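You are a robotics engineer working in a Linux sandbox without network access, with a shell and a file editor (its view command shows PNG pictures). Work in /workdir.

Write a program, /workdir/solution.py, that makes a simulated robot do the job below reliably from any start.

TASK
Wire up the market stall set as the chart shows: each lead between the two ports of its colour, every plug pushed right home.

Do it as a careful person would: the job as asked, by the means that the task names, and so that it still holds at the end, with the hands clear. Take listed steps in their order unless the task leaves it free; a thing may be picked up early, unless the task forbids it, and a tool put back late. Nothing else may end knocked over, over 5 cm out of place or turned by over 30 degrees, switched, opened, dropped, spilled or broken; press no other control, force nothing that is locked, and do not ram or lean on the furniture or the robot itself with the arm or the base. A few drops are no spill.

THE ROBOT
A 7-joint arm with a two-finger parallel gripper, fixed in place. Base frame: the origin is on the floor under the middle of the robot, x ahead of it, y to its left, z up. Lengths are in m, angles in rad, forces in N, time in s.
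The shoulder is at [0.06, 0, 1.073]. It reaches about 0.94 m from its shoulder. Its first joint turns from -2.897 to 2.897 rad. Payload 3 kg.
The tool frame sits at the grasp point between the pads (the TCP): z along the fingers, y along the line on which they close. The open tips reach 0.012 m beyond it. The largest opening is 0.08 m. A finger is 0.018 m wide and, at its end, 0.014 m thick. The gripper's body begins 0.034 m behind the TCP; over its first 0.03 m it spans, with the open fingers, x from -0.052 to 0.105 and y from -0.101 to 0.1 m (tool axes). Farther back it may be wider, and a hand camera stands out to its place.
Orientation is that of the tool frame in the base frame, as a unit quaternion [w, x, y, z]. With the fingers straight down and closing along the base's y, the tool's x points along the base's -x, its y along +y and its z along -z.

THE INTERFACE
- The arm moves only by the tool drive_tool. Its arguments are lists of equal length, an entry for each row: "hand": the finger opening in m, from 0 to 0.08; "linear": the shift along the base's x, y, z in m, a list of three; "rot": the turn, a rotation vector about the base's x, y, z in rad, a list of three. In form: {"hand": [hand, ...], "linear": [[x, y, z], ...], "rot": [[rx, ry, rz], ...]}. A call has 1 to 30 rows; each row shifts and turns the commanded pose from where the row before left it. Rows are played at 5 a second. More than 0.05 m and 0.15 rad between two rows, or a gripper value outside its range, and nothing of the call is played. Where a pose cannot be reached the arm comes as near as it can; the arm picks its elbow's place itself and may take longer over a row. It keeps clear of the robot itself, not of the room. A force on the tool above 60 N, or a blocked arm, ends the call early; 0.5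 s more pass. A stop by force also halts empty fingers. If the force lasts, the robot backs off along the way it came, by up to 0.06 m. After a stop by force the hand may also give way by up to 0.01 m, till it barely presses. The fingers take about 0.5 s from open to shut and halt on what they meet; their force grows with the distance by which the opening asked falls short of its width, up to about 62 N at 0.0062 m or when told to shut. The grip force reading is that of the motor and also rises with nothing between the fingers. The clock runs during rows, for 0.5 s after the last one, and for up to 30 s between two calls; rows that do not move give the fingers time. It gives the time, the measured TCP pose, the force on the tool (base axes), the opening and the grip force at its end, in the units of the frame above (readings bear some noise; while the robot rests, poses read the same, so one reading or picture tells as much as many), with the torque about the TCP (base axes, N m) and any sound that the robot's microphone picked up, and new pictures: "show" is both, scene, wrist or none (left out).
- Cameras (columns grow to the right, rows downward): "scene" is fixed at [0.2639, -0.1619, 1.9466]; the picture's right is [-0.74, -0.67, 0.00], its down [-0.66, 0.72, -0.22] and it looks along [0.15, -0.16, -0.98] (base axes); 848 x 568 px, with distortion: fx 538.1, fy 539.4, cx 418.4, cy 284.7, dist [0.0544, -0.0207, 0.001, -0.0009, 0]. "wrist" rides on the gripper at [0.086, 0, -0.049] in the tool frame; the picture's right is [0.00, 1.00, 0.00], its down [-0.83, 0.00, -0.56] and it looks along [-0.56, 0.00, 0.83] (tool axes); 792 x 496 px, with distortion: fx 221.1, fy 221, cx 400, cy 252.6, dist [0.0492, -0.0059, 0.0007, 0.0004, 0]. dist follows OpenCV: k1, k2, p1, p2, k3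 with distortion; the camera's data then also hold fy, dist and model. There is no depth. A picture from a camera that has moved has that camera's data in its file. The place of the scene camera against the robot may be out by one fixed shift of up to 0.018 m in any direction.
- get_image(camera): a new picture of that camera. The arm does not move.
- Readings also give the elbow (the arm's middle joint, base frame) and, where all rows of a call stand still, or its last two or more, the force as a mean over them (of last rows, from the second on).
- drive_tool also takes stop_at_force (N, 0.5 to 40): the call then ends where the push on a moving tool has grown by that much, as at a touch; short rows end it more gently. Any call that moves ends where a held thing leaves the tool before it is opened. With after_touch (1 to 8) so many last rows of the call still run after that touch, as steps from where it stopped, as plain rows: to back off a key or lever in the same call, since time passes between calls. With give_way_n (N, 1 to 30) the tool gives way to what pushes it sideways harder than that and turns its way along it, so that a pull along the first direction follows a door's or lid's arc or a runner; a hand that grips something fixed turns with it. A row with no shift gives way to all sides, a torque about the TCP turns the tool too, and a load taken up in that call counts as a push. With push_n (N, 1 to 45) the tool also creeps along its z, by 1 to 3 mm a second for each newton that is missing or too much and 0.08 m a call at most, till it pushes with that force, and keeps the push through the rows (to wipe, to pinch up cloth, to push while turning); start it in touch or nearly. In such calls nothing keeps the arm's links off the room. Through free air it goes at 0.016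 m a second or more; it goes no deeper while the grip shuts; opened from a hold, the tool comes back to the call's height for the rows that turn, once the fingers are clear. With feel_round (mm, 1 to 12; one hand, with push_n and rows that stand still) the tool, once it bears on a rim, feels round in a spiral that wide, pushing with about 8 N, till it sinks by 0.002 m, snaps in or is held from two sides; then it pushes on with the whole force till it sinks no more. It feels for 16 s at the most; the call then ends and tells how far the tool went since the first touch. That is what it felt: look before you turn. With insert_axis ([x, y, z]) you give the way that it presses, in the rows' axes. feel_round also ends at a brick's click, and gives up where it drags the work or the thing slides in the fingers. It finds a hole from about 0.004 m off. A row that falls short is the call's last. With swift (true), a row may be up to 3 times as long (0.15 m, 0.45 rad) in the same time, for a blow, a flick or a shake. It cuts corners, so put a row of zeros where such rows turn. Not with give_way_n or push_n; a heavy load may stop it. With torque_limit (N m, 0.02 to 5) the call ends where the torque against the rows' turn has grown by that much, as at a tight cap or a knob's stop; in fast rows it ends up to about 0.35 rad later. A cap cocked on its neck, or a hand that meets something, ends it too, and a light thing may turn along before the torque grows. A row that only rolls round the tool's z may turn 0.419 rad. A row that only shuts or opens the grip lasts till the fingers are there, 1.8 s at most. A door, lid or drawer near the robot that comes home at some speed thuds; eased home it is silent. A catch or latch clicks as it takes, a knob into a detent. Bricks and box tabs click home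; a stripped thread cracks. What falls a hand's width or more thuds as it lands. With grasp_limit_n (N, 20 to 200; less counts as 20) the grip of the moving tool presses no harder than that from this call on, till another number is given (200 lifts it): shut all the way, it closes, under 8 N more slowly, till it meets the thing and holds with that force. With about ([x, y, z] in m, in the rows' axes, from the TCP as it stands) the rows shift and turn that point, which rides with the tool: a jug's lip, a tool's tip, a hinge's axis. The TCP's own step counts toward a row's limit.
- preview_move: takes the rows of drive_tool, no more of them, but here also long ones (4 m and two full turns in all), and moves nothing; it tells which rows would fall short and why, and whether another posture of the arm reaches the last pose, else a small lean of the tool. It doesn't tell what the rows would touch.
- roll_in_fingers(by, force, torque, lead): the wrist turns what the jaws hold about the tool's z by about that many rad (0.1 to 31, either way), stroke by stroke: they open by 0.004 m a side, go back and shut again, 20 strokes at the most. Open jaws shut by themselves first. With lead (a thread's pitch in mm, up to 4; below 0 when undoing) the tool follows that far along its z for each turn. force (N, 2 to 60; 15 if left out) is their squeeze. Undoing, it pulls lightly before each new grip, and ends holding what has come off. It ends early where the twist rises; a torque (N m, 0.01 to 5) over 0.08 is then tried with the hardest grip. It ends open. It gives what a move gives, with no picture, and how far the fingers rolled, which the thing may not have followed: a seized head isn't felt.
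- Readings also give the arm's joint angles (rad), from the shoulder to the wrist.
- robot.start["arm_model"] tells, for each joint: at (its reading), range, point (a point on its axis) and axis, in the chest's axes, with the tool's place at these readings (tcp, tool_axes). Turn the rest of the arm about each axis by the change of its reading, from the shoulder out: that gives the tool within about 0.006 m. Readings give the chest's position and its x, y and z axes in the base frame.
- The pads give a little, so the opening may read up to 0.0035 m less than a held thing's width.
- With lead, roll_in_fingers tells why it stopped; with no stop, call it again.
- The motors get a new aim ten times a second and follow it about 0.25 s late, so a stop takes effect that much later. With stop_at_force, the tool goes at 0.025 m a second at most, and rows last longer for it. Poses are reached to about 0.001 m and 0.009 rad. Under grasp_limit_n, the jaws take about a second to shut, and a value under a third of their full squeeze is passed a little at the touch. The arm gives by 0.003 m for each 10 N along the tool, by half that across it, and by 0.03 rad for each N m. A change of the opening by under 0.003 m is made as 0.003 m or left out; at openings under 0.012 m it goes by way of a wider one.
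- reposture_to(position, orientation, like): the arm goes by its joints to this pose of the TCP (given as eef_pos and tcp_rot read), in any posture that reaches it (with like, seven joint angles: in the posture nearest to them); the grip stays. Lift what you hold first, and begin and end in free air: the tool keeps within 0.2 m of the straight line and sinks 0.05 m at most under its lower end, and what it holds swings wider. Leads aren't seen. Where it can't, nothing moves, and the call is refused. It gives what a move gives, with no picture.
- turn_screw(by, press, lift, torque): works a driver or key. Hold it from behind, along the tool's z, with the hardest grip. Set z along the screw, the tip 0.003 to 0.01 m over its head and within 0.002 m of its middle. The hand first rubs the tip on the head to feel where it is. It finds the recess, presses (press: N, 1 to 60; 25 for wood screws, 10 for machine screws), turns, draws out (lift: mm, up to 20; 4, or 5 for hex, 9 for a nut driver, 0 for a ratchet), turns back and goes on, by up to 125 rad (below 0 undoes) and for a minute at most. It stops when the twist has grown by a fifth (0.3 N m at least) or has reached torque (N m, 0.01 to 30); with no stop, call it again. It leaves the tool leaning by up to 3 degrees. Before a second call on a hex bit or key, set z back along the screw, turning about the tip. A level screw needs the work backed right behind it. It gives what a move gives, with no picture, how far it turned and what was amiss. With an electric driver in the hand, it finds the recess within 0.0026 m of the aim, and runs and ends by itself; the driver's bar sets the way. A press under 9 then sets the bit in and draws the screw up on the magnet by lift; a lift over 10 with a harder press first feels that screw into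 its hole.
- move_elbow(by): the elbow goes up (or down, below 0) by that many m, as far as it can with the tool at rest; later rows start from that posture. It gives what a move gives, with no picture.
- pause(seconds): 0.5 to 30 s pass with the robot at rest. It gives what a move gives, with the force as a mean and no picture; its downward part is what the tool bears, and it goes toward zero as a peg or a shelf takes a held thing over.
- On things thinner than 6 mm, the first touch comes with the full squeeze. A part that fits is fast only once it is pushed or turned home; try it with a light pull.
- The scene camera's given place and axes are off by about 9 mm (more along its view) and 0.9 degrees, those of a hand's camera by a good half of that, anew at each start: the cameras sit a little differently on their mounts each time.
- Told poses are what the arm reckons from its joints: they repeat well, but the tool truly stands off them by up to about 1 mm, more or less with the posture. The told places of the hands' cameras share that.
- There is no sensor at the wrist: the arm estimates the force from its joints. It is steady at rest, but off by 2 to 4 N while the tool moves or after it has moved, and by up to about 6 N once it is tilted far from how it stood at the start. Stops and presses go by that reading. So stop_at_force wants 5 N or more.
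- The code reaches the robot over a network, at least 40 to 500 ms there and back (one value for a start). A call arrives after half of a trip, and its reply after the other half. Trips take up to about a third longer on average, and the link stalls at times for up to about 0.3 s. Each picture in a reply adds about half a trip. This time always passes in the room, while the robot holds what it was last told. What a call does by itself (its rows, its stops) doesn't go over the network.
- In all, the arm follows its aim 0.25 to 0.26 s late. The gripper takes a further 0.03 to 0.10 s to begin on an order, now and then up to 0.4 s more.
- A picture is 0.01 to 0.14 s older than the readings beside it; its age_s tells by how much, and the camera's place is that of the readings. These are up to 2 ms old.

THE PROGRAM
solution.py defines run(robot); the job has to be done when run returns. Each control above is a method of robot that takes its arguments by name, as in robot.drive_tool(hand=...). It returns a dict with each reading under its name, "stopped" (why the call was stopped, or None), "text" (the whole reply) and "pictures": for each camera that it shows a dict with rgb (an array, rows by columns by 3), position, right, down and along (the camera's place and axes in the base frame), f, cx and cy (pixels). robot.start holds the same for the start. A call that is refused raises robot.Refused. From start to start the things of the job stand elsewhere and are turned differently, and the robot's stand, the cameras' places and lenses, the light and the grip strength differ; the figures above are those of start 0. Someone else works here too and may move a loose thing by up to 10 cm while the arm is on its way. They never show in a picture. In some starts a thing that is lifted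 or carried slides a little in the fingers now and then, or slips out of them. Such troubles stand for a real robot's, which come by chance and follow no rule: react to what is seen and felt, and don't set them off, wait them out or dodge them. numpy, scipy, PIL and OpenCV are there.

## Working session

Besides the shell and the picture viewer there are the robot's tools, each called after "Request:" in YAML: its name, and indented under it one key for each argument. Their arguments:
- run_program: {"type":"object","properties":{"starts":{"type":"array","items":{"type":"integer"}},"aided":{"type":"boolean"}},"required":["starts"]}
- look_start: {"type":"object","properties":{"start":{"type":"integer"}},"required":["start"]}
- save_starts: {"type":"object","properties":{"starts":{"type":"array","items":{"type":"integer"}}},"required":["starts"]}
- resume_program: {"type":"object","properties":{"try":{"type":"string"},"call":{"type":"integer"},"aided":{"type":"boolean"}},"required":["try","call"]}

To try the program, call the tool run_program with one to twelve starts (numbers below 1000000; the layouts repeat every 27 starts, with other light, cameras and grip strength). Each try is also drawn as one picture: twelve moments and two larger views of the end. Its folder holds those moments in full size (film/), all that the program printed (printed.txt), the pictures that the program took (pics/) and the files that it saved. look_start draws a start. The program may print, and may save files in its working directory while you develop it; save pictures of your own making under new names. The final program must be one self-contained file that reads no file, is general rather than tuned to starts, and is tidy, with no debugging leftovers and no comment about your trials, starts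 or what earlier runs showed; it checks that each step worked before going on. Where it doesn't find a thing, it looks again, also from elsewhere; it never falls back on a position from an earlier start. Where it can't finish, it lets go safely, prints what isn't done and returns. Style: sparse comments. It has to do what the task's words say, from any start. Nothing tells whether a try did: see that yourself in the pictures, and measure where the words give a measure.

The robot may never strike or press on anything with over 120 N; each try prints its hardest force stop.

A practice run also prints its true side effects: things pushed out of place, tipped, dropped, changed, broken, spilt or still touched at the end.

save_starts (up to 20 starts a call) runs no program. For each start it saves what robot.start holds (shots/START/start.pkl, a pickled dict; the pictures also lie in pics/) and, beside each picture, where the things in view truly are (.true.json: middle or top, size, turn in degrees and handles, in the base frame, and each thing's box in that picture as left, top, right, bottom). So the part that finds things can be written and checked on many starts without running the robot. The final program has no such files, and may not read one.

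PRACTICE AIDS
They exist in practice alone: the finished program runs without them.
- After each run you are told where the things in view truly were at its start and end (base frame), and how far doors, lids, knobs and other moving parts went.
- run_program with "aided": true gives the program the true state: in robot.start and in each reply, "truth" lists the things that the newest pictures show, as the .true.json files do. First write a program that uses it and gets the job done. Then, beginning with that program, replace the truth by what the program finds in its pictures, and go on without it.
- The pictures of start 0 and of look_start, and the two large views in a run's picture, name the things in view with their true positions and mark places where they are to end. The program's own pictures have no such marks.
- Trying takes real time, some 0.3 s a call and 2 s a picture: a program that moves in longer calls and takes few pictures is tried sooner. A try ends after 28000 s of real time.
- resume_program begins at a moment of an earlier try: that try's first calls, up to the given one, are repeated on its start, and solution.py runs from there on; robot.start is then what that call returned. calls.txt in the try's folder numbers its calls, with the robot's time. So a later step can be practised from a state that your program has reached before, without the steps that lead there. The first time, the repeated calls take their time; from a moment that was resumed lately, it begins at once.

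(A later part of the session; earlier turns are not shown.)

```bash
cd /workdir && cat src/60_work.py
```

```text
# ---------------------------------------------------------------- moving and looking

class Scout:
    """Moves the hand about the stall and keeps track of what is loose there."""

    def __init__(self, arm, stall):
        self.arm, self.stall = arm, stall
        self.lying = []

    def clearance(self, place, axes):
        return self.stall.clearance(place + np.r_[HAND, finger_points(self.arm.hand)] @ axes.T)

    def route(self, place, axes):
        """Waypoints to a pose that keep above the leads and off the devices."""
        arm, stall = self.arm, self.stall
        ends = [(arm.aim, arm.aim_axes), (place, axes)]
        needed = min(0.012, *(self.clearance(*end) - 0.002 for end in ends))
        for front in (1.0, -0.1, -0.15, -0.22):
            route = []
            for end, end_axes in ends:
                ahead, left, up = stall.local(end)
                route.append((stall.at(min(ahead, front), left, max(up, CARRY_HEIGHT)), end_axes))
            route.append(ends[1])
            if all(self.clearance(*pose) >= needed for pose in arm.poses_along(route)):
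                break
        return route

    def unwind(self, towards):
        arm, stall = self.arm, self.stall
        start, end = (stall.at(min(p[0], -0.15), p[1], SAFE_HEIGHT) for p in map(stall.local, (arm.aim, towards)))
        arm.go(arm.aim + 0.04 * UP)
        arm.go(arm.within_reach(start, arm.aim_axes))
        if stall.local(arm.place)[2] > 0.15:
            arm.unwind(arm.within_reach(end, tool_axes(0.0, 0.0)))

    def travel(self, place, axes, **options):
        if self.arm.follow(self.route(place, axes), **options):
            return True
        self.unwind(place)
        return self.arm.follow(self.route(place, axes), **options)

    def look_from(self, place, yaw, tilt, hand=0.03):
        axes = tool_axes(yaw, self.arm.easy_tilt(place, tilt))
        place = self.arm.within_reach(place, axes)
        while self.clearance(place, axes) < 0.02:
            place = place - 0.01 * self.stall.axes[:, 0]
        self.travel(place, axes, hand=hand, look=True)
        return self.arm.picture()

    def note_plugs(self, view, left):
        stall = self.stall
        ahead, side = np.mgrid[-0.34:0.02:0.001, left - 0.22:left + 0.22:0.001]
        plugs = spot_plugs(view, stall.origin + np.stack([ahead, side, 0 * side], -1) @ stall.axes.T)

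        def in_view(plug):
            sight = plug.place + np.outer(np.linspace(0, 0.5, 30), view.place - plug.place)
            return (abs(stall.local(plug.place)[1] - left) < 0.19 and view.shows(view.project(plug.corners())).all()
                    and stall.clearance(sight) > 0.002)

        plugs = list(filter(in_view, plugs))
        kept = [p for p in self.lying if not in_view(p) and all(q.gap(p.place[None]) > 0.004 for q in plugs)]
        self.lying = []
        for colour in KINDS:
            wanted = sum(port.colour == colour and not port.filled for port in stall.ports)
            known = [plug for plug in plugs + kept if plug.colour == colour]
            self.lying += sorted(known, key=lambda plug: plug.match < 0.7)[:wanted]
        dbg("  plugs", *["%s%s %.0f m%.2f" % (p.colour[0], np.round(stall.local(p.place)[:2] * 1e3), np.degrees(wrap(p.yaw - stall.yaw)), p.match) for p in plugs])  #DBG
        return [plug for plug in plugs if plug in self.lying]

    def look_down(self, point, height=0.115, swing=0.0):
        """A steep view of a point on the table, and the plugs that it shows."""
        yaw = self.stall.yaw + swing
        view = self.look_from(np.r_[point[:2], self.stall.level + height] - 0.015 * heading(yaw), yaw, 0.05)
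        return view, self.note_plugs(view, self.stall.local(point)[1])

    def sweep(self, enough, sides=(0.33, 0.0, -0.33), ahead=-0.17):
        if self.stall.local(self.arm.aim)[1] < 0:
            sides = sides[::-1]
        for side in sides:
            if not enough():
                self.look_down(self.stall.at(ahead, side, 0), height=0.16)

    def place_loose(self, port, patches, sightings):
        """Takes a loose port's pose from those patches that lie past its end of the row."""
        stall = self.stall
        neighbour, outward = (stall.ports[1], 1) if port.body is DRAWER else (stall.ports[-2], -1)
        for group in group_patches(patches, stall.level):
            ahead, left, up = neighbour.local(group[0]["pose"][:3])
            if (len(group) >= sightings and 0.05 < np.hypot(ahead, left) < 0.3 and left * outward > -0.02
                    and abs(up) < 0.012 and unlikeness(group, port.colour) < 20):
                pose = adjust([group], self.arm.lens)[0]
                if abs(pose[2] - neighbour.place[2]) < 0.004:
                    port.place, port.yaw = pose[:3], pose[3]
                    dbg("loose", port.colour, len(group), np.round(neighbour.local(port.place) * 1e3, 1), np.degrees(port.yaw - stall.yaw))  #DBG
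                    return True
        return False

    def look_at_port(self, port):
        """Finds a loose port afresh, from where it was last seen or else along its end of the row."""
        stall = self.stall
        beside = stall.ports[1].at(0, 0.13) if port.body is DRAWER else stall.ports[-2].at(0, -0.11)
        patches = []
        for swing, back in ((0.4, 0.07), (-0.3, 0.07), (0.0, 0.16), (0.5, 0.12), (-0.5, 0.12), (0.15, 0.08)):
            target, yaw = (beside, stall.yaw) if port.place is None else (port.place, port.yaw)
            place = target + 0.06 * UP - (back + 0.08 * (port.place is None)) * heading(yaw + swing)
            patches += find_patches(self.look_from(place, yaw + swing, 0.45, hand=0.08))
            if self.place_loose(port, patches, 2):
                return True
            self.place_loose(port, patches, 1)
        return False

    def look_at_battery(self):
        """Finds the battery by its handle, which shows even when the modem hides its port."""
        modem, port = self.stall.ports[-2:]
        for side, back in ((-0.14, 0.05), (-0.2, 0.1), (-0.07, 0.1)):
            view = self.look_from(modem.at(-back, side, 0.3), self.stall.yaw, 0.1, hand=0.08)
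            found = find_handle(view, self.stall, modem.at(0.12, -0.14))
            if found:
                port.place, port.yaw = found.place, found.yaw
                return True
        return False


# ---------------------------------------------------------------- making room

def home_pose(port, hold):
    """The tool's pose when a plug that is held in this way is home."""
    above = FINGER_LIFT + finger_drop(hold.tilt) - KINDS[port.colour].height / 2
    return port.at(hold.along - BODY, 0, above), tool_axes(port.yaw, hold.tilt)


def room_at(stall, port, hold, loose=None):
    place, axes = home_pose(port, hold)
    return stall.clearance(place + HAND @ axes.T, loose and [loose])


def shifted_battery(port, shift, swing):
    yaw = port.yaw + swing
    return Port(port.colour, port.at(*BATTERY_MIDDLE) + shift - frame(yaw) @ BATTERY_MIDDLE, yaw, BATTERY)


def battery_route(stall):
    """The least move of the battery, sideways first, that lets the hand at both red ports."""
    modem, port = stall.ports[-2:]
    low, high = BATTERY
    foot = lattice(np.linspace(low[0], high[0], 11), np.linspace(low[1], high[1], 9), [0])
    moves = lattice(np.arange(-8, 8) * 0.01, np.arange(-9, 1) * 0.01, np.arange(-4, 11) * 0.07)
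    effort = np.column_stack([np.hypot(moves[:, 0], moves[:, 1]) / MOST_SHIFT, np.abs(moves[:, 2]) / MOST_SWING])
    for ahead, left, swing in moves[np.argsort(np.linalg.norm(effort, 3, axis=1))]:
        moved = shifted_battery(port, stall.axes @ [ahead, left, 0], swing)
        outline = modem.local(moved.place + foot @ moved.axes.T)
        if box_gap(outline, MODEM_FOOT) < 0.01 or outline[:, 0].max() > 0.29 or outline[:, 1].min() < -0.34:
            continue
        astray = [shifted_battery(moved, stall.axes @ [error, 0.008, 0], 0) for error in (-0.008, 0.008)]
        if all(room_at(stall, p, SHORT_HOLD, loose) > 0.002 for loose in astray for p in (loose, modem)):
            return [shifted_battery(port, stall.axes @ [0, left, 0], swing), moved]
    return None


def slide_battery(scout, route):
    """Slides the battery by its handle through the given poses of its port."""
    arm, port = scout.arm, scout.stall.ports[-1]

    def at_handle(pose, rise=0.0):
        return pose.at(*HANDLE) + rise * UP, tool_axes(pose.yaw, 0.42) @ turn([0, 0, -np.pi / 2])

    def above(place, axes):
        return [(place - 0.06 * axes[:, 2], axes), (place + 0.13 * UP - 0.1 * scout.stall.axes[:, 0], axes)]

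    place, axes = at_handle(port)
    way_in = above(place, axes)[::-1]
    if not arm.can_follow(way_in + [at_handle(pose) for pose in [port] + route]):
        scout.unwind(place)
    if arm.follow(way_in, hand=0.045) and arm.go(place, step=0.01, stop_at_force=10):
        arm.go(hand=0.0, rest=3)
        if 0.01 < arm.width < 0.022:
            # Bearing part of its weight keeps it from tipping.
            arm.follow([at_handle(pose, 0.006) for pose in [port] + route], step=0.004, swing=0.035, rest=2)
            port.yaw = bearing(np.cross(UP, arm.axes[:, 0]))
            port.place = np.r_[(arm.place - port.axes @ HANDLE)[:2], port.place[2]]
            arm.go(np.r_[arm.place[:2], place[2]], arm.axes, step=0.002)
        arm.go(hand=0.045, rest=2)
    arm.follow(above(arm.aim, arm.aim_axes) + [(scout.stall.ports[-2].at(-0.1, -0.14, 0.24), tool_axes(port.yaw, 0.1))])


def make_room_at_battery(scout):
    stall = scout.stall
    modem, port = stall.ports[-2:]
    for _ in range(3):
        if min(room_at(stall, modem, LONG_HOLD), room_at(stall, port, LONG_HOLD)) > 0.002:
            return
        route = scout.look_at_battery() and battery_route(stall)
        if not route:
            return
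        dbg("battery", *[(np.round(modem.local(p.place) * 1e3), round(np.degrees(p.yaw - stall.yaw))) for p in [port] + route])  #DBG
        slide_battery(scout, route)
        scout.look_at_port(port)


def put_battery_back(scout, first):
    """Brings the battery back near its first pose, if it had to go far."""
    port = scout.stall.ports[-1]

    def moved():
        return port.at(*BATTERY_MIDDLE) - first.at(*BATTERY_MIDDLE), wrap(port.yaw - first.yaw)

    def near():
        shift, swing = moved()
        return np.linalg.norm(shift) < MOST_SHIFT and abs(swing) < MOST_SWING

    for _ in range(3):
        if near() or not scout.look_at_battery():
            break
        shift, swing = moved()
        shift *= min(1, 0.7 * MOST_SHIFT / max(np.linalg.norm(shift), 1e-6))
        slide_battery(scout, [shifted_battery(first, shift, np.clip(swing, -0.75 * MOST_SWING, 0.75 * MOST_SWING))])
        scout.look_at_battery()
    return near()


def make_room_at_drawer(scout):
    """Eases the drawer back if it stands out so far that it keeps the hand from the printer."""
    arm, stall = scout.arm, scout.stall
    port, printer = stall.ports[:2]
    for _ in range(3):
        if room_at(stall, printer, LONG_HOLD) > 0.002:
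            return
        way = min(-printer.local(port.at(0, DRAWER[0][1]))[0] - 0.022, 0.03)
        axes = tool_axes(port.yaw, 0.7)
        if scout.travel(port.at(-0.035, -0.035, 0.025), axes, hand=0.0):
            arm.go(port.at(way - 0.01, -0.035, 0.025), step=0.002, stop_at_force=40)
            port.place = port.at(port.local(arm.place)[0] + 0.0146)
            arm.go(arm.aim - 0.04 * port.axes[:, 0], step=0.01)
        scout.look_at_port(port)


# ---------------------------------------------------------------- plugging

Grip = namedtuple("Grip", "place yaw tilt width direct")


class Fitter(Scout):
    def find_plugs(self, colour):
        """A steep view of this lead, and its loose plugs."""
        wanted = sum(port.colour == colour and not port.filled for port in self.stall.ports)

        def known():
            return [plug for plug in self.lying if plug.colour == colour]

        self.sweep(known)
        if known():
            middle = np.mean([plug.place for plug in known()], 0)
            self.look_down(middle - 0.045 * self.stall.axes[:, 1] * (len(known()) == 1))
        self.sweep(lambda: len(known()) >= wanted)
        self.sweep(lambda: len(known()) >= wanted, (0.45, 0.17, -0.17, -0.42), -0.1)
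        return known()

    def next_move(self, plugs, ports):
        """The left plug goes to the left port. That one goes first which does not cross its mate."""
        def left(thing):
            return self.stall.local(thing.place)[1]

        if len(plugs) < 2:
            return plugs[0], min(ports, key=lambda port: abs(left(port) - left(plugs[0])))
        plugs = sorted(plugs, key=left, reverse=True)
        inward = [left(plugs[0]) - left(ports[0]), left(ports[1]) - left(plugs[1])]
        first = np.argmin([abs(way) + 10 * max(way - 0.02, 0) for way in inward])
        return plugs[first], ports[first]

    def hold_for(self, port):
        short_will_do = (room_at(self.stall, port, SHORT_HOLD) > 0.002
                         and self.arm.reach_left(*home_pose(port, SHORT_HOLD)) > 0.008)
        return SHORT_HOLD if short_will_do else LONG_HOLD

    def grips(self, plug, hold, trace):
        """The grips that can plug it in, then those that can only move it."""
        def grip(point, yaw, tilt, lift, width, direct=False):
            if not direct and abs(wrap(yaw - bearing(point - self.arm.shoulder))) > 1.9:
                yaw += np.pi
            return Grip(np.r_[point[:2], self.stall.level + lift + finger_drop(tilt)], yaw, tilt, width, direct)

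        width, over_cable = plug.kind.width, CABLE + 0.0012
        raised = max(plug.at(0)[2] - self.stall.level - plug.kind.height / 2 - 0.001, 0)
        if abs(wrap(plug.yaw - self.stall.yaw)) < 1.7:
            yield grip(plug.at(hold.along), plug.yaw, hold.tilt, FINGER_LIFT + raised, width, True)
            if hold is SHORT_HOLD:
                yield grip(plug.at(hold.along + 0.001), plug.yaw, hold.tilt, over_cable, width, True)
        for tilt in (0.1, 0.45):
            for lift, along in itertools.product((0.002, over_cable), (0.012, 0.022, 0.003)):
                yield grip(plug.at(along), plug.yaw, tilt, lift, width)
            for point, yaw in trace[2::3]:
                yield grip(point, yaw, tilt / 2, 0.0, CABLE)

    def choose_grip(self, plug, views, port, skip):
        """The first grip with room for the hand and nothing else under or between the fingers."""
        trace = trace_cable(views[0], plug, self.stall.level)
        own = [plug.corners(0.0012), plug.tail(0.0025)]
        own += [point + CORNERS * [0.008, CABLE + 0.003, CABLE + 0.002] @ frame(yaw).T for point, yaw in trace]
        others = [other for other in self.lying if plug.gap(other.place[None]) > 0.004]
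        rated = []
        for grip in self.grips(plug, self.hold_for(port), trace):
            axes = tool_axes(grip.yaw, grip.tilt)
            hand = grip.place + np.r_[HAND, finger_points(grip.width + SPARE_OPENING)] @ axes.T
< truncated lines 304-363 >
...wn on it, turned to face the devices."""
        azimuth = bearing(spot - self.arm.shoulder)
        yaw = azimuth + np.clip(wrap(grip.yaw - azimuth) + wrap(self.stall.yaw - plug.yaw), -1.9, 1.9)
        axes = tool_axes(yaw, grip.tilt)
        place = np.r_[(spot + frame(yaw - grip.yaw) @ (grip.place - plug.place))[:2], grip.place[2] + 0.0005]
        while self.clearance(place, axes) < 0.008:
            place = place - 0.01 * self.stall.axes[:, 0]
        return [(place + (0.012 if grip.width == CABLE else 0.025) * UP, axes), (place, axes)]

    def shift_plug(self, plug, grip, way):
        """Draws the plug back, out from under whatever may lie on it, and lays it down elsewhere."""
        arm = self.arm
        way = [(np.r_[grip.place[:2], way[0][0][2]], arm.aim_axes)] + way
        for _ in range(12):
            way[0] = (way[0][0] - 0.02 * self.stall.axes[:, 0], arm.aim_axes)
            if all(self.clearance(*pose) > 0.002 for pose in arm.poses_along(way)):
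                break
        arm.follow(way[:-1], step=0.012, swing=0.1)
        arm.go(*way[-1], step=0.005, stop_at_force=8)
        self.let_go()

    def sight(self, port, view):
        """Where the port is by this view alone, which shares the errors of the arm's present posture."""
        shifts, weights = [], []
        for patch in find_patches(view):
            for other in [port] if port.body else self.stall.ports[1:-1]:
                eye, rays = other.local(view.place), view.rays(patch["quad"]) @ other.axes
                shift = (eye - rays * eye[0] / rays[:, :1]).mean(0)
                if np.linalg.norm(shift) < 0.003 and abs(other.local(patch["pose"][:3])[0]) < 0.012:
                    shifts.append(shift)
                    weights.append(1 / (0.04 ** 2 + eye[1] ** 2) ** 2)
        dbg("  sight", [np.round(s[1:] * 1e3, 2).tolist() for s in shifts], np.round(np.array(weights) / sum(weights), 2))  #DBG
        return port.at(*np.average(shifts, 0, weights)) if shifts else None

    def insert(self, plug, grip, port, feel):
        """Carries the held plug to its port and pushes it in; False if it is still in the hand or lost."""
        arm, kind = self.arm, plug.kind
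        axes = tool_axes(port.yaw, grip.tilt)
        held = (plug.place - arm.place) @ arm.axes * [1, 0, 1]
        loop = np.mean([p.place for p in self.lying + self.stall.ports if p.colour == port.colour and p is not port], 0)
        side = np.copysign(0.03, port.local(loop)[1])
        for left in (side, -side):
            place = port.at(-BODY / 2 - kind.nose - 0.025, left, 0.036) - axes @ held
            while self.clearance(place, axes) < 0.012:
                place = place - 0.01 * port.axes[:, 0]
            if not arm.follow(self.route(place, axes), step=0.02, look=True) or arm.width < kind.width - 0.003:
                return False
            mouth = self.sight(port, arm.view)
            if mouth is not None:
                break
        else:
            if port.body:
                return False
            mouth = port.place
        expected = Plug(plug.colour, arm.place + arm.axes @ held, [port.yaw, 0, 0])
        seen = fit_plug(expected, [arm.view], HELD)
        slip = (seen.place - expected.place) @ port.axes
        dbg("  held", np.round(slip * 1e3, 2), np.round(np.degrees(seen.angles[1:]), 1), round(seen.match, 2))  #DBG
        if seen.match > 0.3:
            if abs(seen.angles[2]) > 0.1 or abs(slip[2]) > (0.003 if feel else 0.0018):
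                return False
            held = held + 0.7 * (port.axes @ (slip * [0, 1, 1])) @ arm.axes
        socket = Socket(self, port, mouth, held + (BODY / 2 + kind.nose) * port.axes[:, 0] @ axes, grip.tilt)
        if not socket.enter(feel):
            return False
        port.filled = socket.push_home()
        if not port.filled and not socket.holds():
            socket.leave()
            return False
        arm.go(arm.place)
        self.let_go()
        if not port.filled:
            self.check(port)
        return True

    def seat(self, port, view):
        """The plug that this view shows in the port, or None."""
        fits = [fit_plug(Plug(port.colour, port.at(-BODY / 2 - out), [port.yaw, 0, 0]), [view], SEATED)
                for out in (0, 0.004, 0.008)]
        plug = max(fits, key=lambda fit: fit.match)
        dbg("  seat", port.colour, np.round((port.local(plug.place) + [BODY / 2, 0, 0]) * 1e3, 1), round(plug.match, 2))  #DBG
        return plug if plug.match > 0.4 else None

    def check(self, port):
        """Looks closely at a port, and presses home a plug that stands out of it."""
        arm, kind = self.arm, KINDS[port.colour]
        snapped, port.filled = port.filled, True
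        for tilt in (0.8, 0.7):
            plug = self.seat(port, self.look_from(port.at(-0.04, 0, 0.1), port.yaw, 0.2, hand=0.06))
            if plug and snapped and port.local(plug.at(BODY))[0] > -SEAT_GAP:
                return
            port.filled = snapped = False
            if not plug:
                return
            place = port.at(port.local(plug.at(-0.002))[0], 0, 0.004)
            if not self.travel(place + 0.025 * UP, tool_axes(port.yaw, tilt), hand=kind.width + 0.01):
                return
            arm.go(place + (arm.aim - arm.place), step=0.005, stop_at_force=10)
            arm.go(hand=0.0, rest=3)
            if abs(arm.width - kind.width) < 0.003:
                depth = port.local(plug.at(BODY + kind.nose))[0]
                socket = Socket(self, port, port.place, (port.at(depth) - arm.place) @ arm.axes, tilt)
                snapped = socket.push_home() or socket.tip()[0] > kind.nose - 0.001
                arm.go(arm.place)
            self.let_go()
            port.filled = True
        port.filled = snapped

    def fit_one(self, colour, failures):
        """One go at one plug of a lead."""
        arm = self.arm
        ports = [port for port in self.stall.ports if port.colour == colour and not port.filled]
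        plugs = self.find_plugs(colour)
        if not plugs:
            return
        plug, port = self.next_move(plugs, ports)
        steep = arm.picture()
        if np.linalg.norm(plug.place - steep.place) > 0.24:
            steep = self.look_down(plug.place - 0.045 * self.stall.axes[:, 1])[0]
        yaw = self.stall.yaw + np.clip(wrap(plug.yaw - self.stall.yaw), -1.4, 1.4)
        views = [steep, self.look_from(plug.at(0) + (CARRY_HEIGHT - 0.005) * UP, yaw, 0.5, hand=0.04)]
        if fit_plug(plug, views[1:], LYING).match < 0.25 and failures % 2 == 0:
            return
        plug = fit_plug(plug, views, LYING)
        dbg("  plug", np.round(self.stall.local(plug.place) * 1e3 - [0, 0, plug.kind.height * 500], 1), np.round(np.degrees(wrap(plug.angles - [self.stall.yaw, 0, 0])), 1), round(plug.match, 2), "port", self.stall.ports.index(port))  #DBG
        grip = self.choose_grip(plug, views, port, self.misses)
        if grip is None:
            return
        way = self.way_to(self.free_spot(plug, views, port), plug, grip)
        before_port = home_pose(Port(colour, port.at(-0.02), port.yaw), self.hold_for(port))
        if not self.pick(grip, [before_port] if grip.direct else way):
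            self.misses += 1
            return
        self.misses = 0
        true_in_hand = abs(plug.angles[1] - 0.03) < 0.06 and abs(arm.width + PAD_GIVE - grip.width) < 0.0008
        if not (grip.direct and (true_in_hand or failures > 3)):
            dbg("  SHIFT")  #DBG
            self.shift_plug(plug, grip, way)
        elif self.insert(plug, grip, port, feel=failures > 1):
            self.lying = [other for other in self.lying if plug.gap(other.place[None]) > 0.004]
            return
        else:
            dbg("  SETDOWN")  #DBG
            if arm.width > 0.002:
                arm.follow(self.route(*way[0]), step=0.02)
                arm.go(*way[1], step=0.005, stop_at_force=8)
            self.let_go()
            if port.body:
                self.look_at_port(port)
        for other in self.lying:
            if plug.gap(other.place[None]) < 0.004:
                other.place = np.r_[way[1][0][:2], other.place[2]]

    def fit_lead(self, colour):
        ports = [port for port in self.stall.ports if port.colour == colour]
        failures = self.misses = 0
        while failures < 7 and not all(port.filled for port in ports):
            dbg("==", colour, failures, "t=%.0f" % self.arm.reply["time"])  #DBG
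            before = sum(port.filled for port in ports)
            self.fit_one(colour, failures)
            failures = 0 if sum(port.filled for port in ports) > before else failures + 1

    def inspect(self):
        ports = [port for port in self.stall.ports if port.place is not None]
        if self.stall.local(self.arm.aim)[1] < 0:
            ports.reverse()
        for i in range(0, len(ports), 2):
            middle = np.mean([port.place for port in ports[i:i + 2]], 0)
            view = self.look_from(middle + 0.1 * UP - 0.04 * self.stall.axes[:, 0], self.stall.yaw, 0.2, hand=0.06)
            for port in ports[i:i + 2]:
                plug = self.seat(port, view)
                if not (plug and port.filled and port.local(plug.at(BODY))[0] > -SEAT_GAP):
                    self.check(port)


class Socket:
    """Works the held plug into a port. Depths are those of the plug's tip behind the port's face."""

    def __init__(self, scout, port, mouth, held_tip, tilt):
        self.arm, self.held_tip, self.tilt = scout.arm, held_tip, tilt
        self.mouth = Port(port.colour, mouth, port.yaw)
        self.nose = KINDS[port.colour].nose
        self.trim, self.rest_force = np.zeros(3), 0.0
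        self.arm.sounds.clear()
        self.deepest = 0.004
        for depth in np.arange(0.004, self.nose + 0.012, 0.0005):
            place, axes = self.pose(min(depth, self.nose))
            if scout.stall.clearance(place + HAND @ axes.T) < 0.0005 or self.arm.reach_left(*self.pose(depth)) < 0.0005:
                break
            self.deepest = depth

    def pose(self, depth, yaw=0.0, pitch=0.0):
        axes = tool_axes(self.mouth.yaw + yaw, self.tilt - pitch)
        return self.mouth.at(*(self.trim + [depth, 0, 0])) - axes @ self.held_tip, axes

    def tip(self):
        return self.mouth.local(self.arm.place + self.arm.axes @ self.held_tip)

    def push(self):
        return -self.arm.force @ self.mouth.axes[:, 0] - self.rest_force

    def move(self, depth, yaw=0.0, pitch=0.0, step=0.003):
        done = self.arm.go(*self.pose(depth, yaw, pitch), step=step, swing=0.025)
        dbg("      d=%.1f" % (depth * 1e3), np.round(self.tip() * 1e3, 1), round(self.push(), 1), self.arm.reply.get("heard") or "")  #DBG
        return done

    def leave(self):
        self.move(-0.02)

    def enter(self, feel):
        """Lines the tip up and eases it past the rim; backs off if it meets the rim."""
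        width = self.arm.width
        if not self.move(-0.016, step=0.012):
            return False
        for depth in (-0.008, -0.003):
            self.move(depth)
            self.trim += 0.8 * np.clip([depth, 0, 0] - self.tip(), -0.002, 0.002)
        self.rest_force = np.clip(self.push(), -4, 4)
        for depth in np.arange(0.002, 0.0075, 0.0018):
            if abs(self.arm.width - width) > 0.001 or not self.move(depth, step=0.002) or self.push() > 7:
                break
            if self.tip()[0] > 0.004:
                return True
        if feel and self.tip()[0] < 0.003:
            self.move(-0.001)
            self.arm.go(rest=3, push_n=10, feel_round=3, insert_axis=self.mouth.axes[:, 0].tolist())
            self.trim[1:] = self.tip()[1:]
        if self.tip()[0] > 0.003 and self.arm.width > width - 0.001:
            return True
        self.leave()
        return False

    def push_home(self):
        """Pushes till the plug snaps in and bears firmly, rocking it a little if it binds."""
        depth = max(self.tip()[0], self.nose - 0.004)
        while depth < self.deepest and self.push() < (10 if self.arm.heard("snap") else 24):
            depth = min(depth + 0.0025, self.deepest)
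            if not self.move(depth):
                break
        if self.push() > 10 and not self.arm.heard("snap"):
            for yaw, pitch in ((0, 0.045), (0, -0.045), (0.035, 0), (-0.035, 0), (0, 0)):
                if not self.arm.heard("snap"):
                    self.move(depth, yaw, pitch)
        return self.arm.heard("snap")

    def holds(self):
        """Whether the socket keeps the plug from following the hand to either side."""
        depth, places = self.tip()[0] - 0.001, []
        for side in (0.0015, -0.003, 0.0015):
            self.trim[1] += side
            self.move(depth)
            places.append(self.tip()[1])
        return places[0] - places[1] < 0.0018


# ---------------------------------------------------------------- the job

def wire_up(fitter, patches):
    stall = fitter.stall
    drawer, battery = stall.ports[0], stall.ports[-1]
    if not fitter.place_loose(drawer, patches, 3):
        fitter.place_loose(drawer, patches, 1)
        fitter.look_at_port(drawer)
    measured = fitter.place_loose(battery, patches, 3)
    if drawer.place is None or not (measured or fitter.look_at_battery() or fitter.look_at_port(battery)):
        raise Stuck("the drawer's or the battery's port was not found")
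    first = Port(battery.colour, battery.place, battery.yaw)
    make_room_at_drawer(fitter)
    make_room_at_battery(fitter)
    if not measured and battery.place is first.place:
        fitter.look_at_port(battery)
    fitter.sweep(lambda: False)

    def front(colour):
        return np.mean([stall.local(plug.place)[0] for plug in fitter.lying if plug.colour == colour] or [-1])

    for _ in range(3):
        # The leads nearest the devices go first, or the others would be laid over their plugs.
        for colour in sorted(KINDS, key=front, reverse=True):
            fitter.fit_lead(colour)
        fitter.inspect()
        if all(port.filled for port in stall.ports):
            break
    if not put_battery_back(fitter, first):
        print("Not done: the battery is not back in its place.")
    for number, port in enumerate(stall.ports, 1):
        if not port.filled:
            print(f"Not done: no plug is home in port {number} from the left ({port.colour}).")


def run(robot):
    arm = Arm(robot)
    dbg_start(arm)  #DBG
    try:
        stall, patches = survey(arm)
        fitter = Fitter(arm, stall)
        STATE.update(stall=stall, arm=arm)  #DBG
        wire_up(fitter, patches)
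        fitter.travel(stall.at(-0.2, np.clip(stall.local(arm.aim)[1], -0.25, 0.25), 0.25), tool_axes(stall.yaw, 0.1))
    except (Stuck, robot.Refused) as reason:
        print(f"Not done: the stall is not wired up, as {reason}.")
        arm.go(hand=min(arm.width + 0.01, 0.08), rest=2)
        arm.go(arm.aim + 0.08 * UP - 0.04 * arm.aim_axes[:, 2])
    finally:  #DBG
        dbg_end(arm)  #DBG
```

```bash
cd /workdir && cat src/50_survey.py src/40_arm.py src/90_dbg.py
```

```text
# ---------------------------------------------------------------- stall

# boxes in the frame of a device's first port: ahead, left, up
BODIES = {
    "drawer": [((0.0, -0.07, -0.04), (0.28, 0.15, 0.055))],
    "printer": [((0.0, -0.096, -0.04), (0.18, 0.036, 0.17))],
    "till": [((0.0, -0.181, -0.04), (0.18, 0.061, 0.22))],
    "reader": [((0.0, -0.046, -0.04), (0.15, 0.046, 0.08))],
    "modem": [((0.0, -0.09, -0.04), (0.05, 0.03, 0.073)), ((0.034, -0.079, 0.07), (0.042, 0.019, 0.126)),
              ((0.01, -0.112, -0.04), (0.04, 0.05, -0.035))],
    "battery": [((0.0, -0.123, -0.04), (0.2, 0.037, 0.09))],
}
SEATED_PLUG = ((-0.045, -0.009, -0.008), (0.0, 0.009, 0.008))
BATTERY_MIDDLE = np.array([0.1, -0.043, 0.0])
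HANDLE = np.array([0.13, -0.043, 0.118])


class Port:
    def __init__(self, colour, device, place=None, yaw=0.0):
        self.colour, self.device, self.place, self.yaw = colour, device, place, yaw
        self.filled = self.home = False

    @property
    def axes(self):
        return frame(self.yaw)

    def at(self, ahead, left=0.0, up=0.0):
        return self.place + self.axes @ [ahead, left, up]

    def local(self, points):
        return (points - self.place) @ self.axes

    def moved(self, place, yaw=None):
        return Port(self.colour, self.device, place, self.yaw if yaw is None else yaw)


class Stall:
    """The row of devices. Its frame lies on the table, under the faces of those that are screwed down."""

    def __init__(self, inner_places):
        self.ports = [Port(colour, device) for device, colours in CHART.items() for colour in colours]
        for port, place in zip(self.ports[1:], inner_places):
            port.place = place
        middle, self.yaw = row_frame(np.array([port.place for port in self.on(*SCREWED_DOWN)]))
        till_yaw = row_frame(np.array([port.place for port in self.on("till")]))[1]
        for port in self.ports:
            port.yaw = till_yaw if port.device == "till" else self.yaw
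        self.origin, self.axes = middle - PORT_HEIGHT * UP, frame(self.yaw)
        self.level = self.origin[2]

    def on(self, *devices):
        return [port for port in self.ports if port.device in devices]

    def free(self, colour):
        return [port for port in self.ports if port.colour == colour and not port.filled]

    def at(self, ahead, left, up):
        return self.origin + self.axes @ [ahead, left, up]

    def local(self, points):
        return (points - self.origin) @ self.axes

    def is_plausible(self):
        steps = [np.linalg.norm(a.place - b.place) for a, b in zip(self.ports, self.ports[1:]) if a.device == b.device]
        return (np.allclose(steps, PORT_PITCH, atol=0.005)
                and all(abs(self.local(port.place)[0]) < 0.004 for port in self.on(*SCREWED_DOWN)))

    def put(self, port, place, yaw):
        """Notes a port's new pose; the other ports of its device go along."""
        before, after = port.moved(port.place), port.moved(place, yaw)
        for mate in self.on(port.device):
            mate.place, mate.yaw = place if mate is port else after.at(*before.local(mate.place)), yaw

    def clearance(self, points, supposed=None):
        """Least distance from the points to the devices, one of which may be supposed to stand elsewhere."""
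        gaps = [box_gap(port.local(points), SEATED_PLUG) for port in self.ports if port.filled]
        for device, boxes in BODIES.items():
            port = supposed if supposed and supposed.device == device else self.on(device)[0]
            if port.place is not None:
                gaps += [box_gap(port.local(points), box) for box in boxes]
        return min(gaps)


def find_row(arm):
    """The table's rough level, and the middle and heading of the row of leads."""
    first = arm.picture()
    height = arm.place[2]
    out = bearing(arm.place - arm.shoulder)
    for azimuth in (None, 0.0, 0.7, -0.7):
        if azimuth is not None:
            out = azimuth
            first = arm.look(np.r_[(arm.shoulder + 0.38 * heading(out))[:2], height], tool_axes(out, 0.0))
        aside = heading(out - np.copysign(np.pi / 2, out))
        second = arm.look(arm.aim + 0.12 * aside, tool_axes(0.5 * out, -0.1), hand=0.08)
        level, points = locate_leads(first, second)
        if len(points) >= 80:
            return (level, *row_frame(points))
    raise Stuck("the leads were not found")


def match_chart(groups, poses, yaw):
    """The stall, if the sightings hold the ports between the drawer and the battery in the chart's order."""
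    local = poses[:, :3] @ frame(yaw)
    order = [i for i in np.argsort(-local[:, 1]) if abs(local[i, 2] - np.median(local[:, 2])) < 0.005]
    best, least = None, 60
    for chosen in map(list, itertools.combinations(order, 2 * len(KINDS) - 2)):
        stall = Stall(poses[chosen, :3])
        cost = sum(unlikeness(groups[i], port.colour) for i, port in zip(chosen, stall.ports[1:]))
        if cost < least and stall.is_plausible():
            best, least = stall, cost
    dbg("chart", least, len(order), len(groups))  #DBG
    return best


def survey(arm):
    """The stall with its fixed ports, and all the sightings of ports."""
    level, middle, yaw = find_row(arm)
    middle[2] = level
    arm.lens.white = grey_of(arm.look(middle + frame(yaw) @ [0.08, 0, 0.22], tool_axes(yaw, 0.15)).rgb)
    patches, views = find_patches(arm.view), []

    def look(place, towards, tilt):
        axes = tool_axes(towards, arm.easy_tilt(place, tilt))
        place = arm.within_reach(place, axes)
        if not arm.go(place, axes, look=True):
            arm.go(np.r_[arm.aim[:2], level + SAFE_HEIGHT] - 0.05 * heading(yaw))
            arm.unwind(np.r_[place[:2], level + SAFE_HEIGHT] - 0.05 * heading(yaw))
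            arm.go(place, axes, look=True)
        views.append(arm.picture())
        patches.extend(find_patches(views[-1]))

    def sighted():
        return np.array([group[0]["pose"] for group in group_patches(patches, level)]).reshape(-1, 4)

    for sides, height in (((0.27, -0.25), 0.17), ((0.4, 0.13, -0.13, -0.36), 0.2)):
        for side in sides:
            poses = sighted()
            if len(poses) >= 3:
                yaw += np.median(wrap(poses[:, 3] - yaw))
                middle += heading(yaw) * (np.median((poses[:, :3] - middle) @ heading(yaw)) - 0.25)
            look(middle + frame(yaw) @ [0.08, side, height], yaw, 0.4)
        poses = sighted()
        if len(poses) < 4:
            continue
        # Close views with the hand turned various ways tell the camera's error from the ports' places.
        yaw += np.median(wrap(poses[:, 3] - yaw))
        local = poses[:, :3] @ frame(yaw)
        local = local[np.abs(local[:, 0] - np.median(local[:, 0])) < 0.12]
        stations = np.linspace(local[:, 1].min() + 0.02, local[:, 1].max() - 0.02, 10)
        swings = [(0.45, 0.25, 0.09), (-0.45, 0.65, 0.055), (0.45, 0.65, 0.055), (-0.45, 0.25, 0.09)]
        for i, side in enumerate(stations):
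            swing, tilt, rise = (0.0, 0.5, 0.05) if i in (0, len(stations) - 1) else swings[i % 4]
            front = local[np.abs(local[:, 1] - side) < 0.2, 0].min(initial=np.median(local[:, 0]))
            target = frame(yaw) @ [front, side, np.median(local[:, 2]) + rise]
            look(target - (0.1 if swing else 0.08) * heading(yaw + swing), yaw + swing, tilt)
        arm.lens.white = np.median([grey_of(view.rgb[:len(view.rgb) // 2]) for view in views], 0)
        groups = [group for group in group_patches(patches, level) if len(group) > 1]
        stall = match_chart(groups, adjust(groups, arm.lens), yaw) if calibrate(arm, views, groups) else None
        dbg("cal", arm.lens.error, [len(g) for g in groups], [(round(float(g[0]["hue"])), round(float(g[0]["hole"]))) for g in groups])  #DBG
        if stall:
            return stall, patches
    raise Stuck("the ports were not found")


def find_handle(view, stall, near):
    """The battery's port as told by the orange bar of its handle, or None."""
    ahead, left = np.mgrid[-0.16:0.16:0.001, -0.16:0.16:0.001]
    points = np.r_[near[:2], stall.level + PORT_HEIGHT + HANDLE[2]] + np.stack([ahead, left, 0 * left], -1) @ stall.axes.T
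    mask = sample(view.leads["orange"] + view.leads["red"], view.project(points))
    guesses = []
    for yaw in np.radians(np.arange(-60, 61, 2)):
        bar = np.zeros((131, 131), np.float32)
        fill_hull(bar, (CORNERS * [20, 112, 0] @ frame(yaw).T)[:, 1::-1] + 65, 1)
        _, score, _, cell = cv2.minMaxLoc(cv2.filter2D(mask, -1, (2 * bar - cv2.dilate(bar, disc(7))) / bar.sum()))
        guesses.append((score, stall.yaw + yaw, cell))
    score, yaw, cell = max(guesses)
    dbg("handle", score, np.degrees(yaw - stall.yaw), stall.local(points[cell[::-1]]))  #DBG
    return Port("red", points[cell[::-1]] - frame(yaw) @ HANDLE, yaw, BATTERY) if score > 0.45 else None


# ---------------------------------------------------------------- arm

def hand_points():
    """Points on the hand in the tool frame: its body with rounded ends, the box in front, camera and flange."""
    across = np.linspace(-0.101, 0.101, 102)
    half = np.interp(np.abs(across), [0.088, 0.097, 0.101], [0.02, 0.016, 0.01])
    ring = [0.05 * heading(angle) - depth * UP for angle in np.arange(12) * np.pi / 6 for depth in (0.12, 0.2)]
    return np.concatenate(
        [np.column_stack([side * half, across, np.full(102, z)]) for side in (-1, 1) for z in (-0.038, -0.07, -0.1)]
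        + [lattice((-0.053, -0.04), (-0.016, 0, 0.016), (-0.047, -0.066, -0.085)),
           lattice((0.08, 0.088, 0.096), np.linspace(-0.018, 0.018, 5), (-0.051,)),
           lattice((0.111,), np.linspace(-0.018, 0.018, 5), (-0.07,)), ring])


def finger_points(opening):
    across = opening / 2 + np.array([0, 0.007, 0.014])
    return lattice((-0.009, 0, 0.009), np.r_[across, -across], (0.012, 0.002))


def finger_drop(tilt):
    """How far the lowest corner of a finger lies below the TCP."""
    return 0.009 * abs(np.sin(tilt)) + 0.012 * np.cos(tilt)


HAND = hand_points()


class Arm:
    def __init__(self, robot):
        self.robot = robot
        self.lens = Lens()
        self.sounds = []
        self.note(robot.start)
        self.aim, self.aim_axes = self.place, self.axes
        self.hand = min(0.08, self.width)
        model = robot.start["arm_model"]
        shoulder, elbow, wrist = (np.array(model["point"][i]) for i in (1, 3, 5))
        self.shoulder = shoulder + robot.start["chest position"]
        self.span = np.linalg.norm(elbow - shoulder) + np.linalg.norm(wrist - elbow)
        self.wrist_back = abs((wrist - model["tcp"]) @ model["axis"][6])
        self.wrist_out = np.linalg.norm(np.cross(wrist - model["tcp"], model["axis"][6]))

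    def note(self, reply):
        self.reply = reply
        self.place = np.array(reply["eef_pos"], float)
        w, x, y, z = reply["tcp_rot"]
        self.axes = Rotation.from_quat([x, y, z, w]).as_matrix()
        self.width = reply["gripper_width"]
        self.force = np.array(reply.get("mean force", reply["wrist_force"]), float)
        picture = (reply.get("pictures") or {}).get("wrist")
        self.view = View(picture, self.lens) if picture else None
        if reply.get("heard"):
            self.sounds.append(str(reply["heard"]))
        LOG.append(reply)  #DBG

    def heard(self, sound):
        return any(sound in words for words in self.sounds)

    def reach_left(self, place, axes):
        x, y, z = (place - self.shoulder) @ axes
        return self.span - np.hypot(z - self.wrist_back, np.hypot(x, y) - self.wrist_out)

    def within_reach(self, place, axes):
        while self.reach_left(place, axes) < 0.015:
            place = place - 0.01 * heading(bearing(place - self.shoulder))
        return place

    def easy_tilt(self, place, tilt):
        """Near the shoulder the wrist cannot lean the fingers far ahead."""
        return min(tilt, max(0.1, 2.2 * (np.linalg.norm((place - self.shoulder)[:2]) - 0.36)))

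    def rows_to(self, waypoints, step, swing):
        """The robot takes rows to four decimals, so they are rounded such that they still add up."""
        place, axes, rows = self.aim, self.aim_axes, [np.zeros(6)]
        for goal, goal_axes in waypoints:
            shift = goal - place
            spin = Rotation.from_matrix(goal_axes @ axes.T).as_rotvec()
            count = int(max(np.linalg.norm(shift) / step, np.linalg.norm(spin) / swing)) + 1
            rows += [np.r_[shift, spin] / count] * count
            place, axes = goal, goal_axes
        return np.diff(np.round(np.cumsum(rows, 0), 4), axis=0).round(4)

    def poses_along(self, waypoints):
        place, axes = self.aim, self.aim_axes
        for row in self.rows_to(waypoints, 0.015, 0.12):
            place, axes = place + row[:3], turn(row[3:]) @ axes
            yield place, axes

    def can_follow(self, waypoints):
        rows = self.rows_to(waypoints, 1.0, 2.0)
        try:
            text = self.robot.preview_move(hand=[self.hand] * len(rows), linear=rows[:, :3].tolist(),
                                           rot=rows[:, 3:].tolist())["text"]
        except self.robot.Refused:
            return False
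        dbg("   preview", text[:200])  #DBG
        return "short" not in text

    def follow(self, waypoints, hand=None, step=0.04, swing=0.14, rest=0, look=False, **options):
        """Drives through the waypoints; False if the robot stopped or fell short."""
        if hand is not None:
            self.hand = round(float(hand), 4)
        rows = np.r_[self.rows_to(waypoints, step, swing), np.zeros((max(rest, 2 * look), 6))]
        while len(rows):
            part, rows = rows[:30], rows[30:]
            show = {"show": "wrist"} if look and not len(rows) else {}
            self.note(self.robot.drive_tool(hand=[self.hand] * len(part), linear=part[:, :3].tolist(),
                                            rot=part[:, 3:].tolist(), **show, **options))
            dbg_move(self, waypoints, options)  #DBG
            cut_short = bool(self.reply["stopped"]) or "out of reach" in self.reply["text"]
            if cut_short or "push_n" in options:
                self.aim, self.aim_axes, self.view = self.place, self.axes, None
                return not cut_short
            for row in part:
                self.aim, self.aim_axes = self.aim + row[:3], turn(row[3:]) @ self.aim_axes
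        return True

    def go(self, place=None, axes=None, **options):
        return self.follow([(self.aim if place is None else place, self.aim_axes if axes is None else axes)], **options)

    def look(self, place=None, axes=None, **options):
        self.go(place, axes, look=True, **options)
        return self.picture()

    def picture(self):
        if self.view is None:
            pictures = self.robot.get_image(camera="wrist")["pictures"]
            self.view = View(pictures["wrist"], self.lens)
            LOG.append(dict(self.reply, pictures=pictures))  #DBG
            dbg("   #%d P image" % (len(LOG) - 1))  #DBG
        return self.view

    def unwind(self, place):
        """Goes by the joints to a place in free air, ending with the elbow up and the wrist straight."""
        azimuth = bearing(place - self.shoulder)
        x, y, z, w = Rotation.from_matrix(tool_axes(azimuth, 0.0)).as_quat()
        try:
            self.note(self.robot.reposture_to(position=place.tolist(), orientation=[w, x, y, z],
                                              like=[azimuth, 0.0, 0.0, 2.1, 0.0, 1.0, 0.0]))
        except self.robot.Refused:
            return
        dbg("   #%d unwound" % (len(LOG) - 1), self.reply["joint angles"])  #DBG
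        self.aim, self.aim_axes = self.place, self.axes


LOG = []  #DBG
def dbg(*a):  #DBG
    print(*a, file=open("dbg.txt", "a"))  #DBG
def dbg_move(a, wp, options):  #DBG
    r = a.reply  #DBG
    dbg("   #%d t=%.1f" % (len(LOG) - 1, r["time"]), np.round(a.place, 4), "err", np.round((a.place - wp[-1][0]) * 1e3, 1), "F", a.force, "w", a.width, r["grip_force"], "P" if a.view else "", r["stopped"] or "", {k: v for k, v in r.items() if k not in LOG[0] and k not in ("mean force", "truth") and "joints allow" not in k} or "")  #DBG
def dbg_save():  #DBG
    import pickle  #DBG
    out = []  #DBG
    for r in LOG:  #DBG
        r = dict(r)  #DBG
        r["pictures"] = {c: dict(p, rgb=cv2.imencode(".png", p["rgb"])[1]) for c, p in (r.get("pictures") or {}).items()}  #DBG
        out.append(r)  #DBG
    for i in range(0, len(out), 50):  #DBG
        pickle.dump(out[i:i + 50], open("log%02d.pkl" % (i // 50), "wb"))  #DBG
STATE = {}  #DBG
def dbg_start(arm):  #DBG
    np.set_printoptions(suppress=True, linewidth=200)  #DBG
def dbg_end(arm):  #DBG
    import pickle  #DBG
    if STATE:  #DBG
        st = STATE["stall"]  #DBG
        pickle.dump(dict(error=arm.lens.error, white=arm.lens.white, ports=[(p.colour, p.place, p.yaw) for p in st.ports]), open("survey.pkl", "wb"))  #DBG
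        dbg("END", "".join(p.colour[0] if p.filled else "-" for p in st.ports), arm.reply["time"], len(LOG))  #DBG
    dbg_save()  #DBG
```

```bash
cd /workdir && sed -n 300,366p src/60_work.py
```

```text
        rated = []
        for grip in self.grips(plug, self.hold_for(port), trace):
            axes = tool_axes(grip.yaw, grip.tilt)
            hand = grip.place + np.r_[HAND, finger_points(grip.width + SPARE_OPENING)] @ axes.T
            if (min(self.stall.clearance(hand + rise * UP) for rise in (0, 0.02, 0.04)) < 0.003
                    or self.arm.reach_left(grip.place, axes) < 0.003):
                continue
            half = (grip.width + SPARE_OPENING) / 2 + 0.014
            jaws = grip.place + lattice(np.linspace(-0.009, 0.009, 7), np.arange(-half, half, 0.002),
                                        np.linspace(-0.004, 0.012, 7)) @ axes.T
            jaws = jaws[jaws[:, 2] > self.stall.level + 0.0015] + CABLE / 2 * UP * (jaws[:, 2].min() > self.stall.level + CABLE)
            if grip.direct:
                jaws = np.r_[jaws, plug.at(BODY + np.arange(-0.01, 0.008, 0.001)) + (plug.kind.height + CABLE) / 2 * UP]
            clutter = occupied(jaws, views, own).sum() + 100 * sum(other.gap(hand) < 0.002 for other in others)
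            rated.append((max(clutter, 3), len(rated), grip))
        dbg("  grips", *["%s%d" % ("D" if g.direct else "c" if g.width == CABLE else "b", c) for c, _, g in rated[:1 if rated and rated[0][0] == 3 else 16]], "trace", len(trace))  #DBG
        return sorted(rated)[skip % len(rated)][2] if rated else None

    def free_spot(self, plug, views, port):
        """A bare place to lay the plug down, facing its port and near it."""
        stall = self.stall
        patch = lattice(np.arange(-0.045, 0.035, 0.003), np.arange(-0.03, 0.031, 0.003), [0.002]) @ stall.axes.T
        axes = tool_axes(stall.yaw, SHORT_HOLD.tilt)
        others = [other for other in self.lying if plug.gap(other.place[None]) > 0.004]
        best = stall.at(min(stall.local(port.place)[0], 0) - 0.1, stall.local(port.place)[1], 0)
        spots = []
        for ahead, left in lattice(np.arange(-0.22, -0.06, 0.025), np.arange(-0.12, 0.121, 0.02)):
            spot = stall.at(ahead, stall.local(plug.place)[1] + left, 0)
            place = spot + 0.016 * UP - 0.014 * stall.axes[:, 0]
            hand = place + HAND @ axes.T
            trouble = (sum(other.gap(hand) < 0.004 for other in others) + 3 * (stall.clearance(hand) < 0.02)
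                       + 3 * (self.arm.reach_left(spot, tool_axes(stall.yaw, 0.05)) < 0.005)
                       + 8 * occupied(spot + patch, views[:1], [plug.corners(0.002), plug.tail(0.003)]).mean())
            spots.append((trouble + np.linalg.norm(spot - best), len(spots), spot))
        return min(spots)[2]

    def pick(self, grip, onward):
        """Takes hold, provided that the arm can go on from there to the onward poses."""
        arm, axes = self.arm, tool_axes(grip.yaw, grip.tilt)
        above = (grip.place + 0.02 * UP, axes)
        rest = [(grip.place, axes), (grip.place + 0.05 * UP, axes), *onward]
        if not arm.can_follow(self.route(*above) + rest):
            self.unwind(grip.place)
            if not arm.can_follow(self.route(*above) + rest):
                return False
        if arm.follow(self.route(*above), hand=grip.width + SPARE_OPENING + 0.002 * (grip.width == CABLE), step=0.025):
            free = arm.force[2]
            arm.go(grip.place + (arm.aim - arm.place) * [1, 1, 0.5], step=0.005, stop_at_force=12)
            if arm.place[2] - grip.place[2] < 0.004:
                if arm.force[2] - free > 5:
                    arm.go(arm.place)
                arm.go(hand=0.0, rest=3)
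                if -0.003 < arm.width - grip.width < 0.005:
                    return True
        self.let_go()
        return False

    def let_go(self):
        arm = self.arm
        arm.go(hand=min(max(arm.width, CABLE) + 0.009, 0.08), rest=2)
        arm.go(arm.aim + 0.03 * UP - 0.02 * arm.aim_axes[:, 2], step=0.02)

    def way_to(self, spot, plug, grip):
        """The poses that bring the held plug over the spot and down on it, turned to face the devices."""
        azimuth = bearing(spot - self.arm.shoulder)
        yaw = azimuth + np.clip(wrap(grip.yaw - azimuth) + wrap(self.stall.yaw - plug.yaw), -1.9, 1.9)
        axes = tool_axes(yaw, grip.tilt)
```

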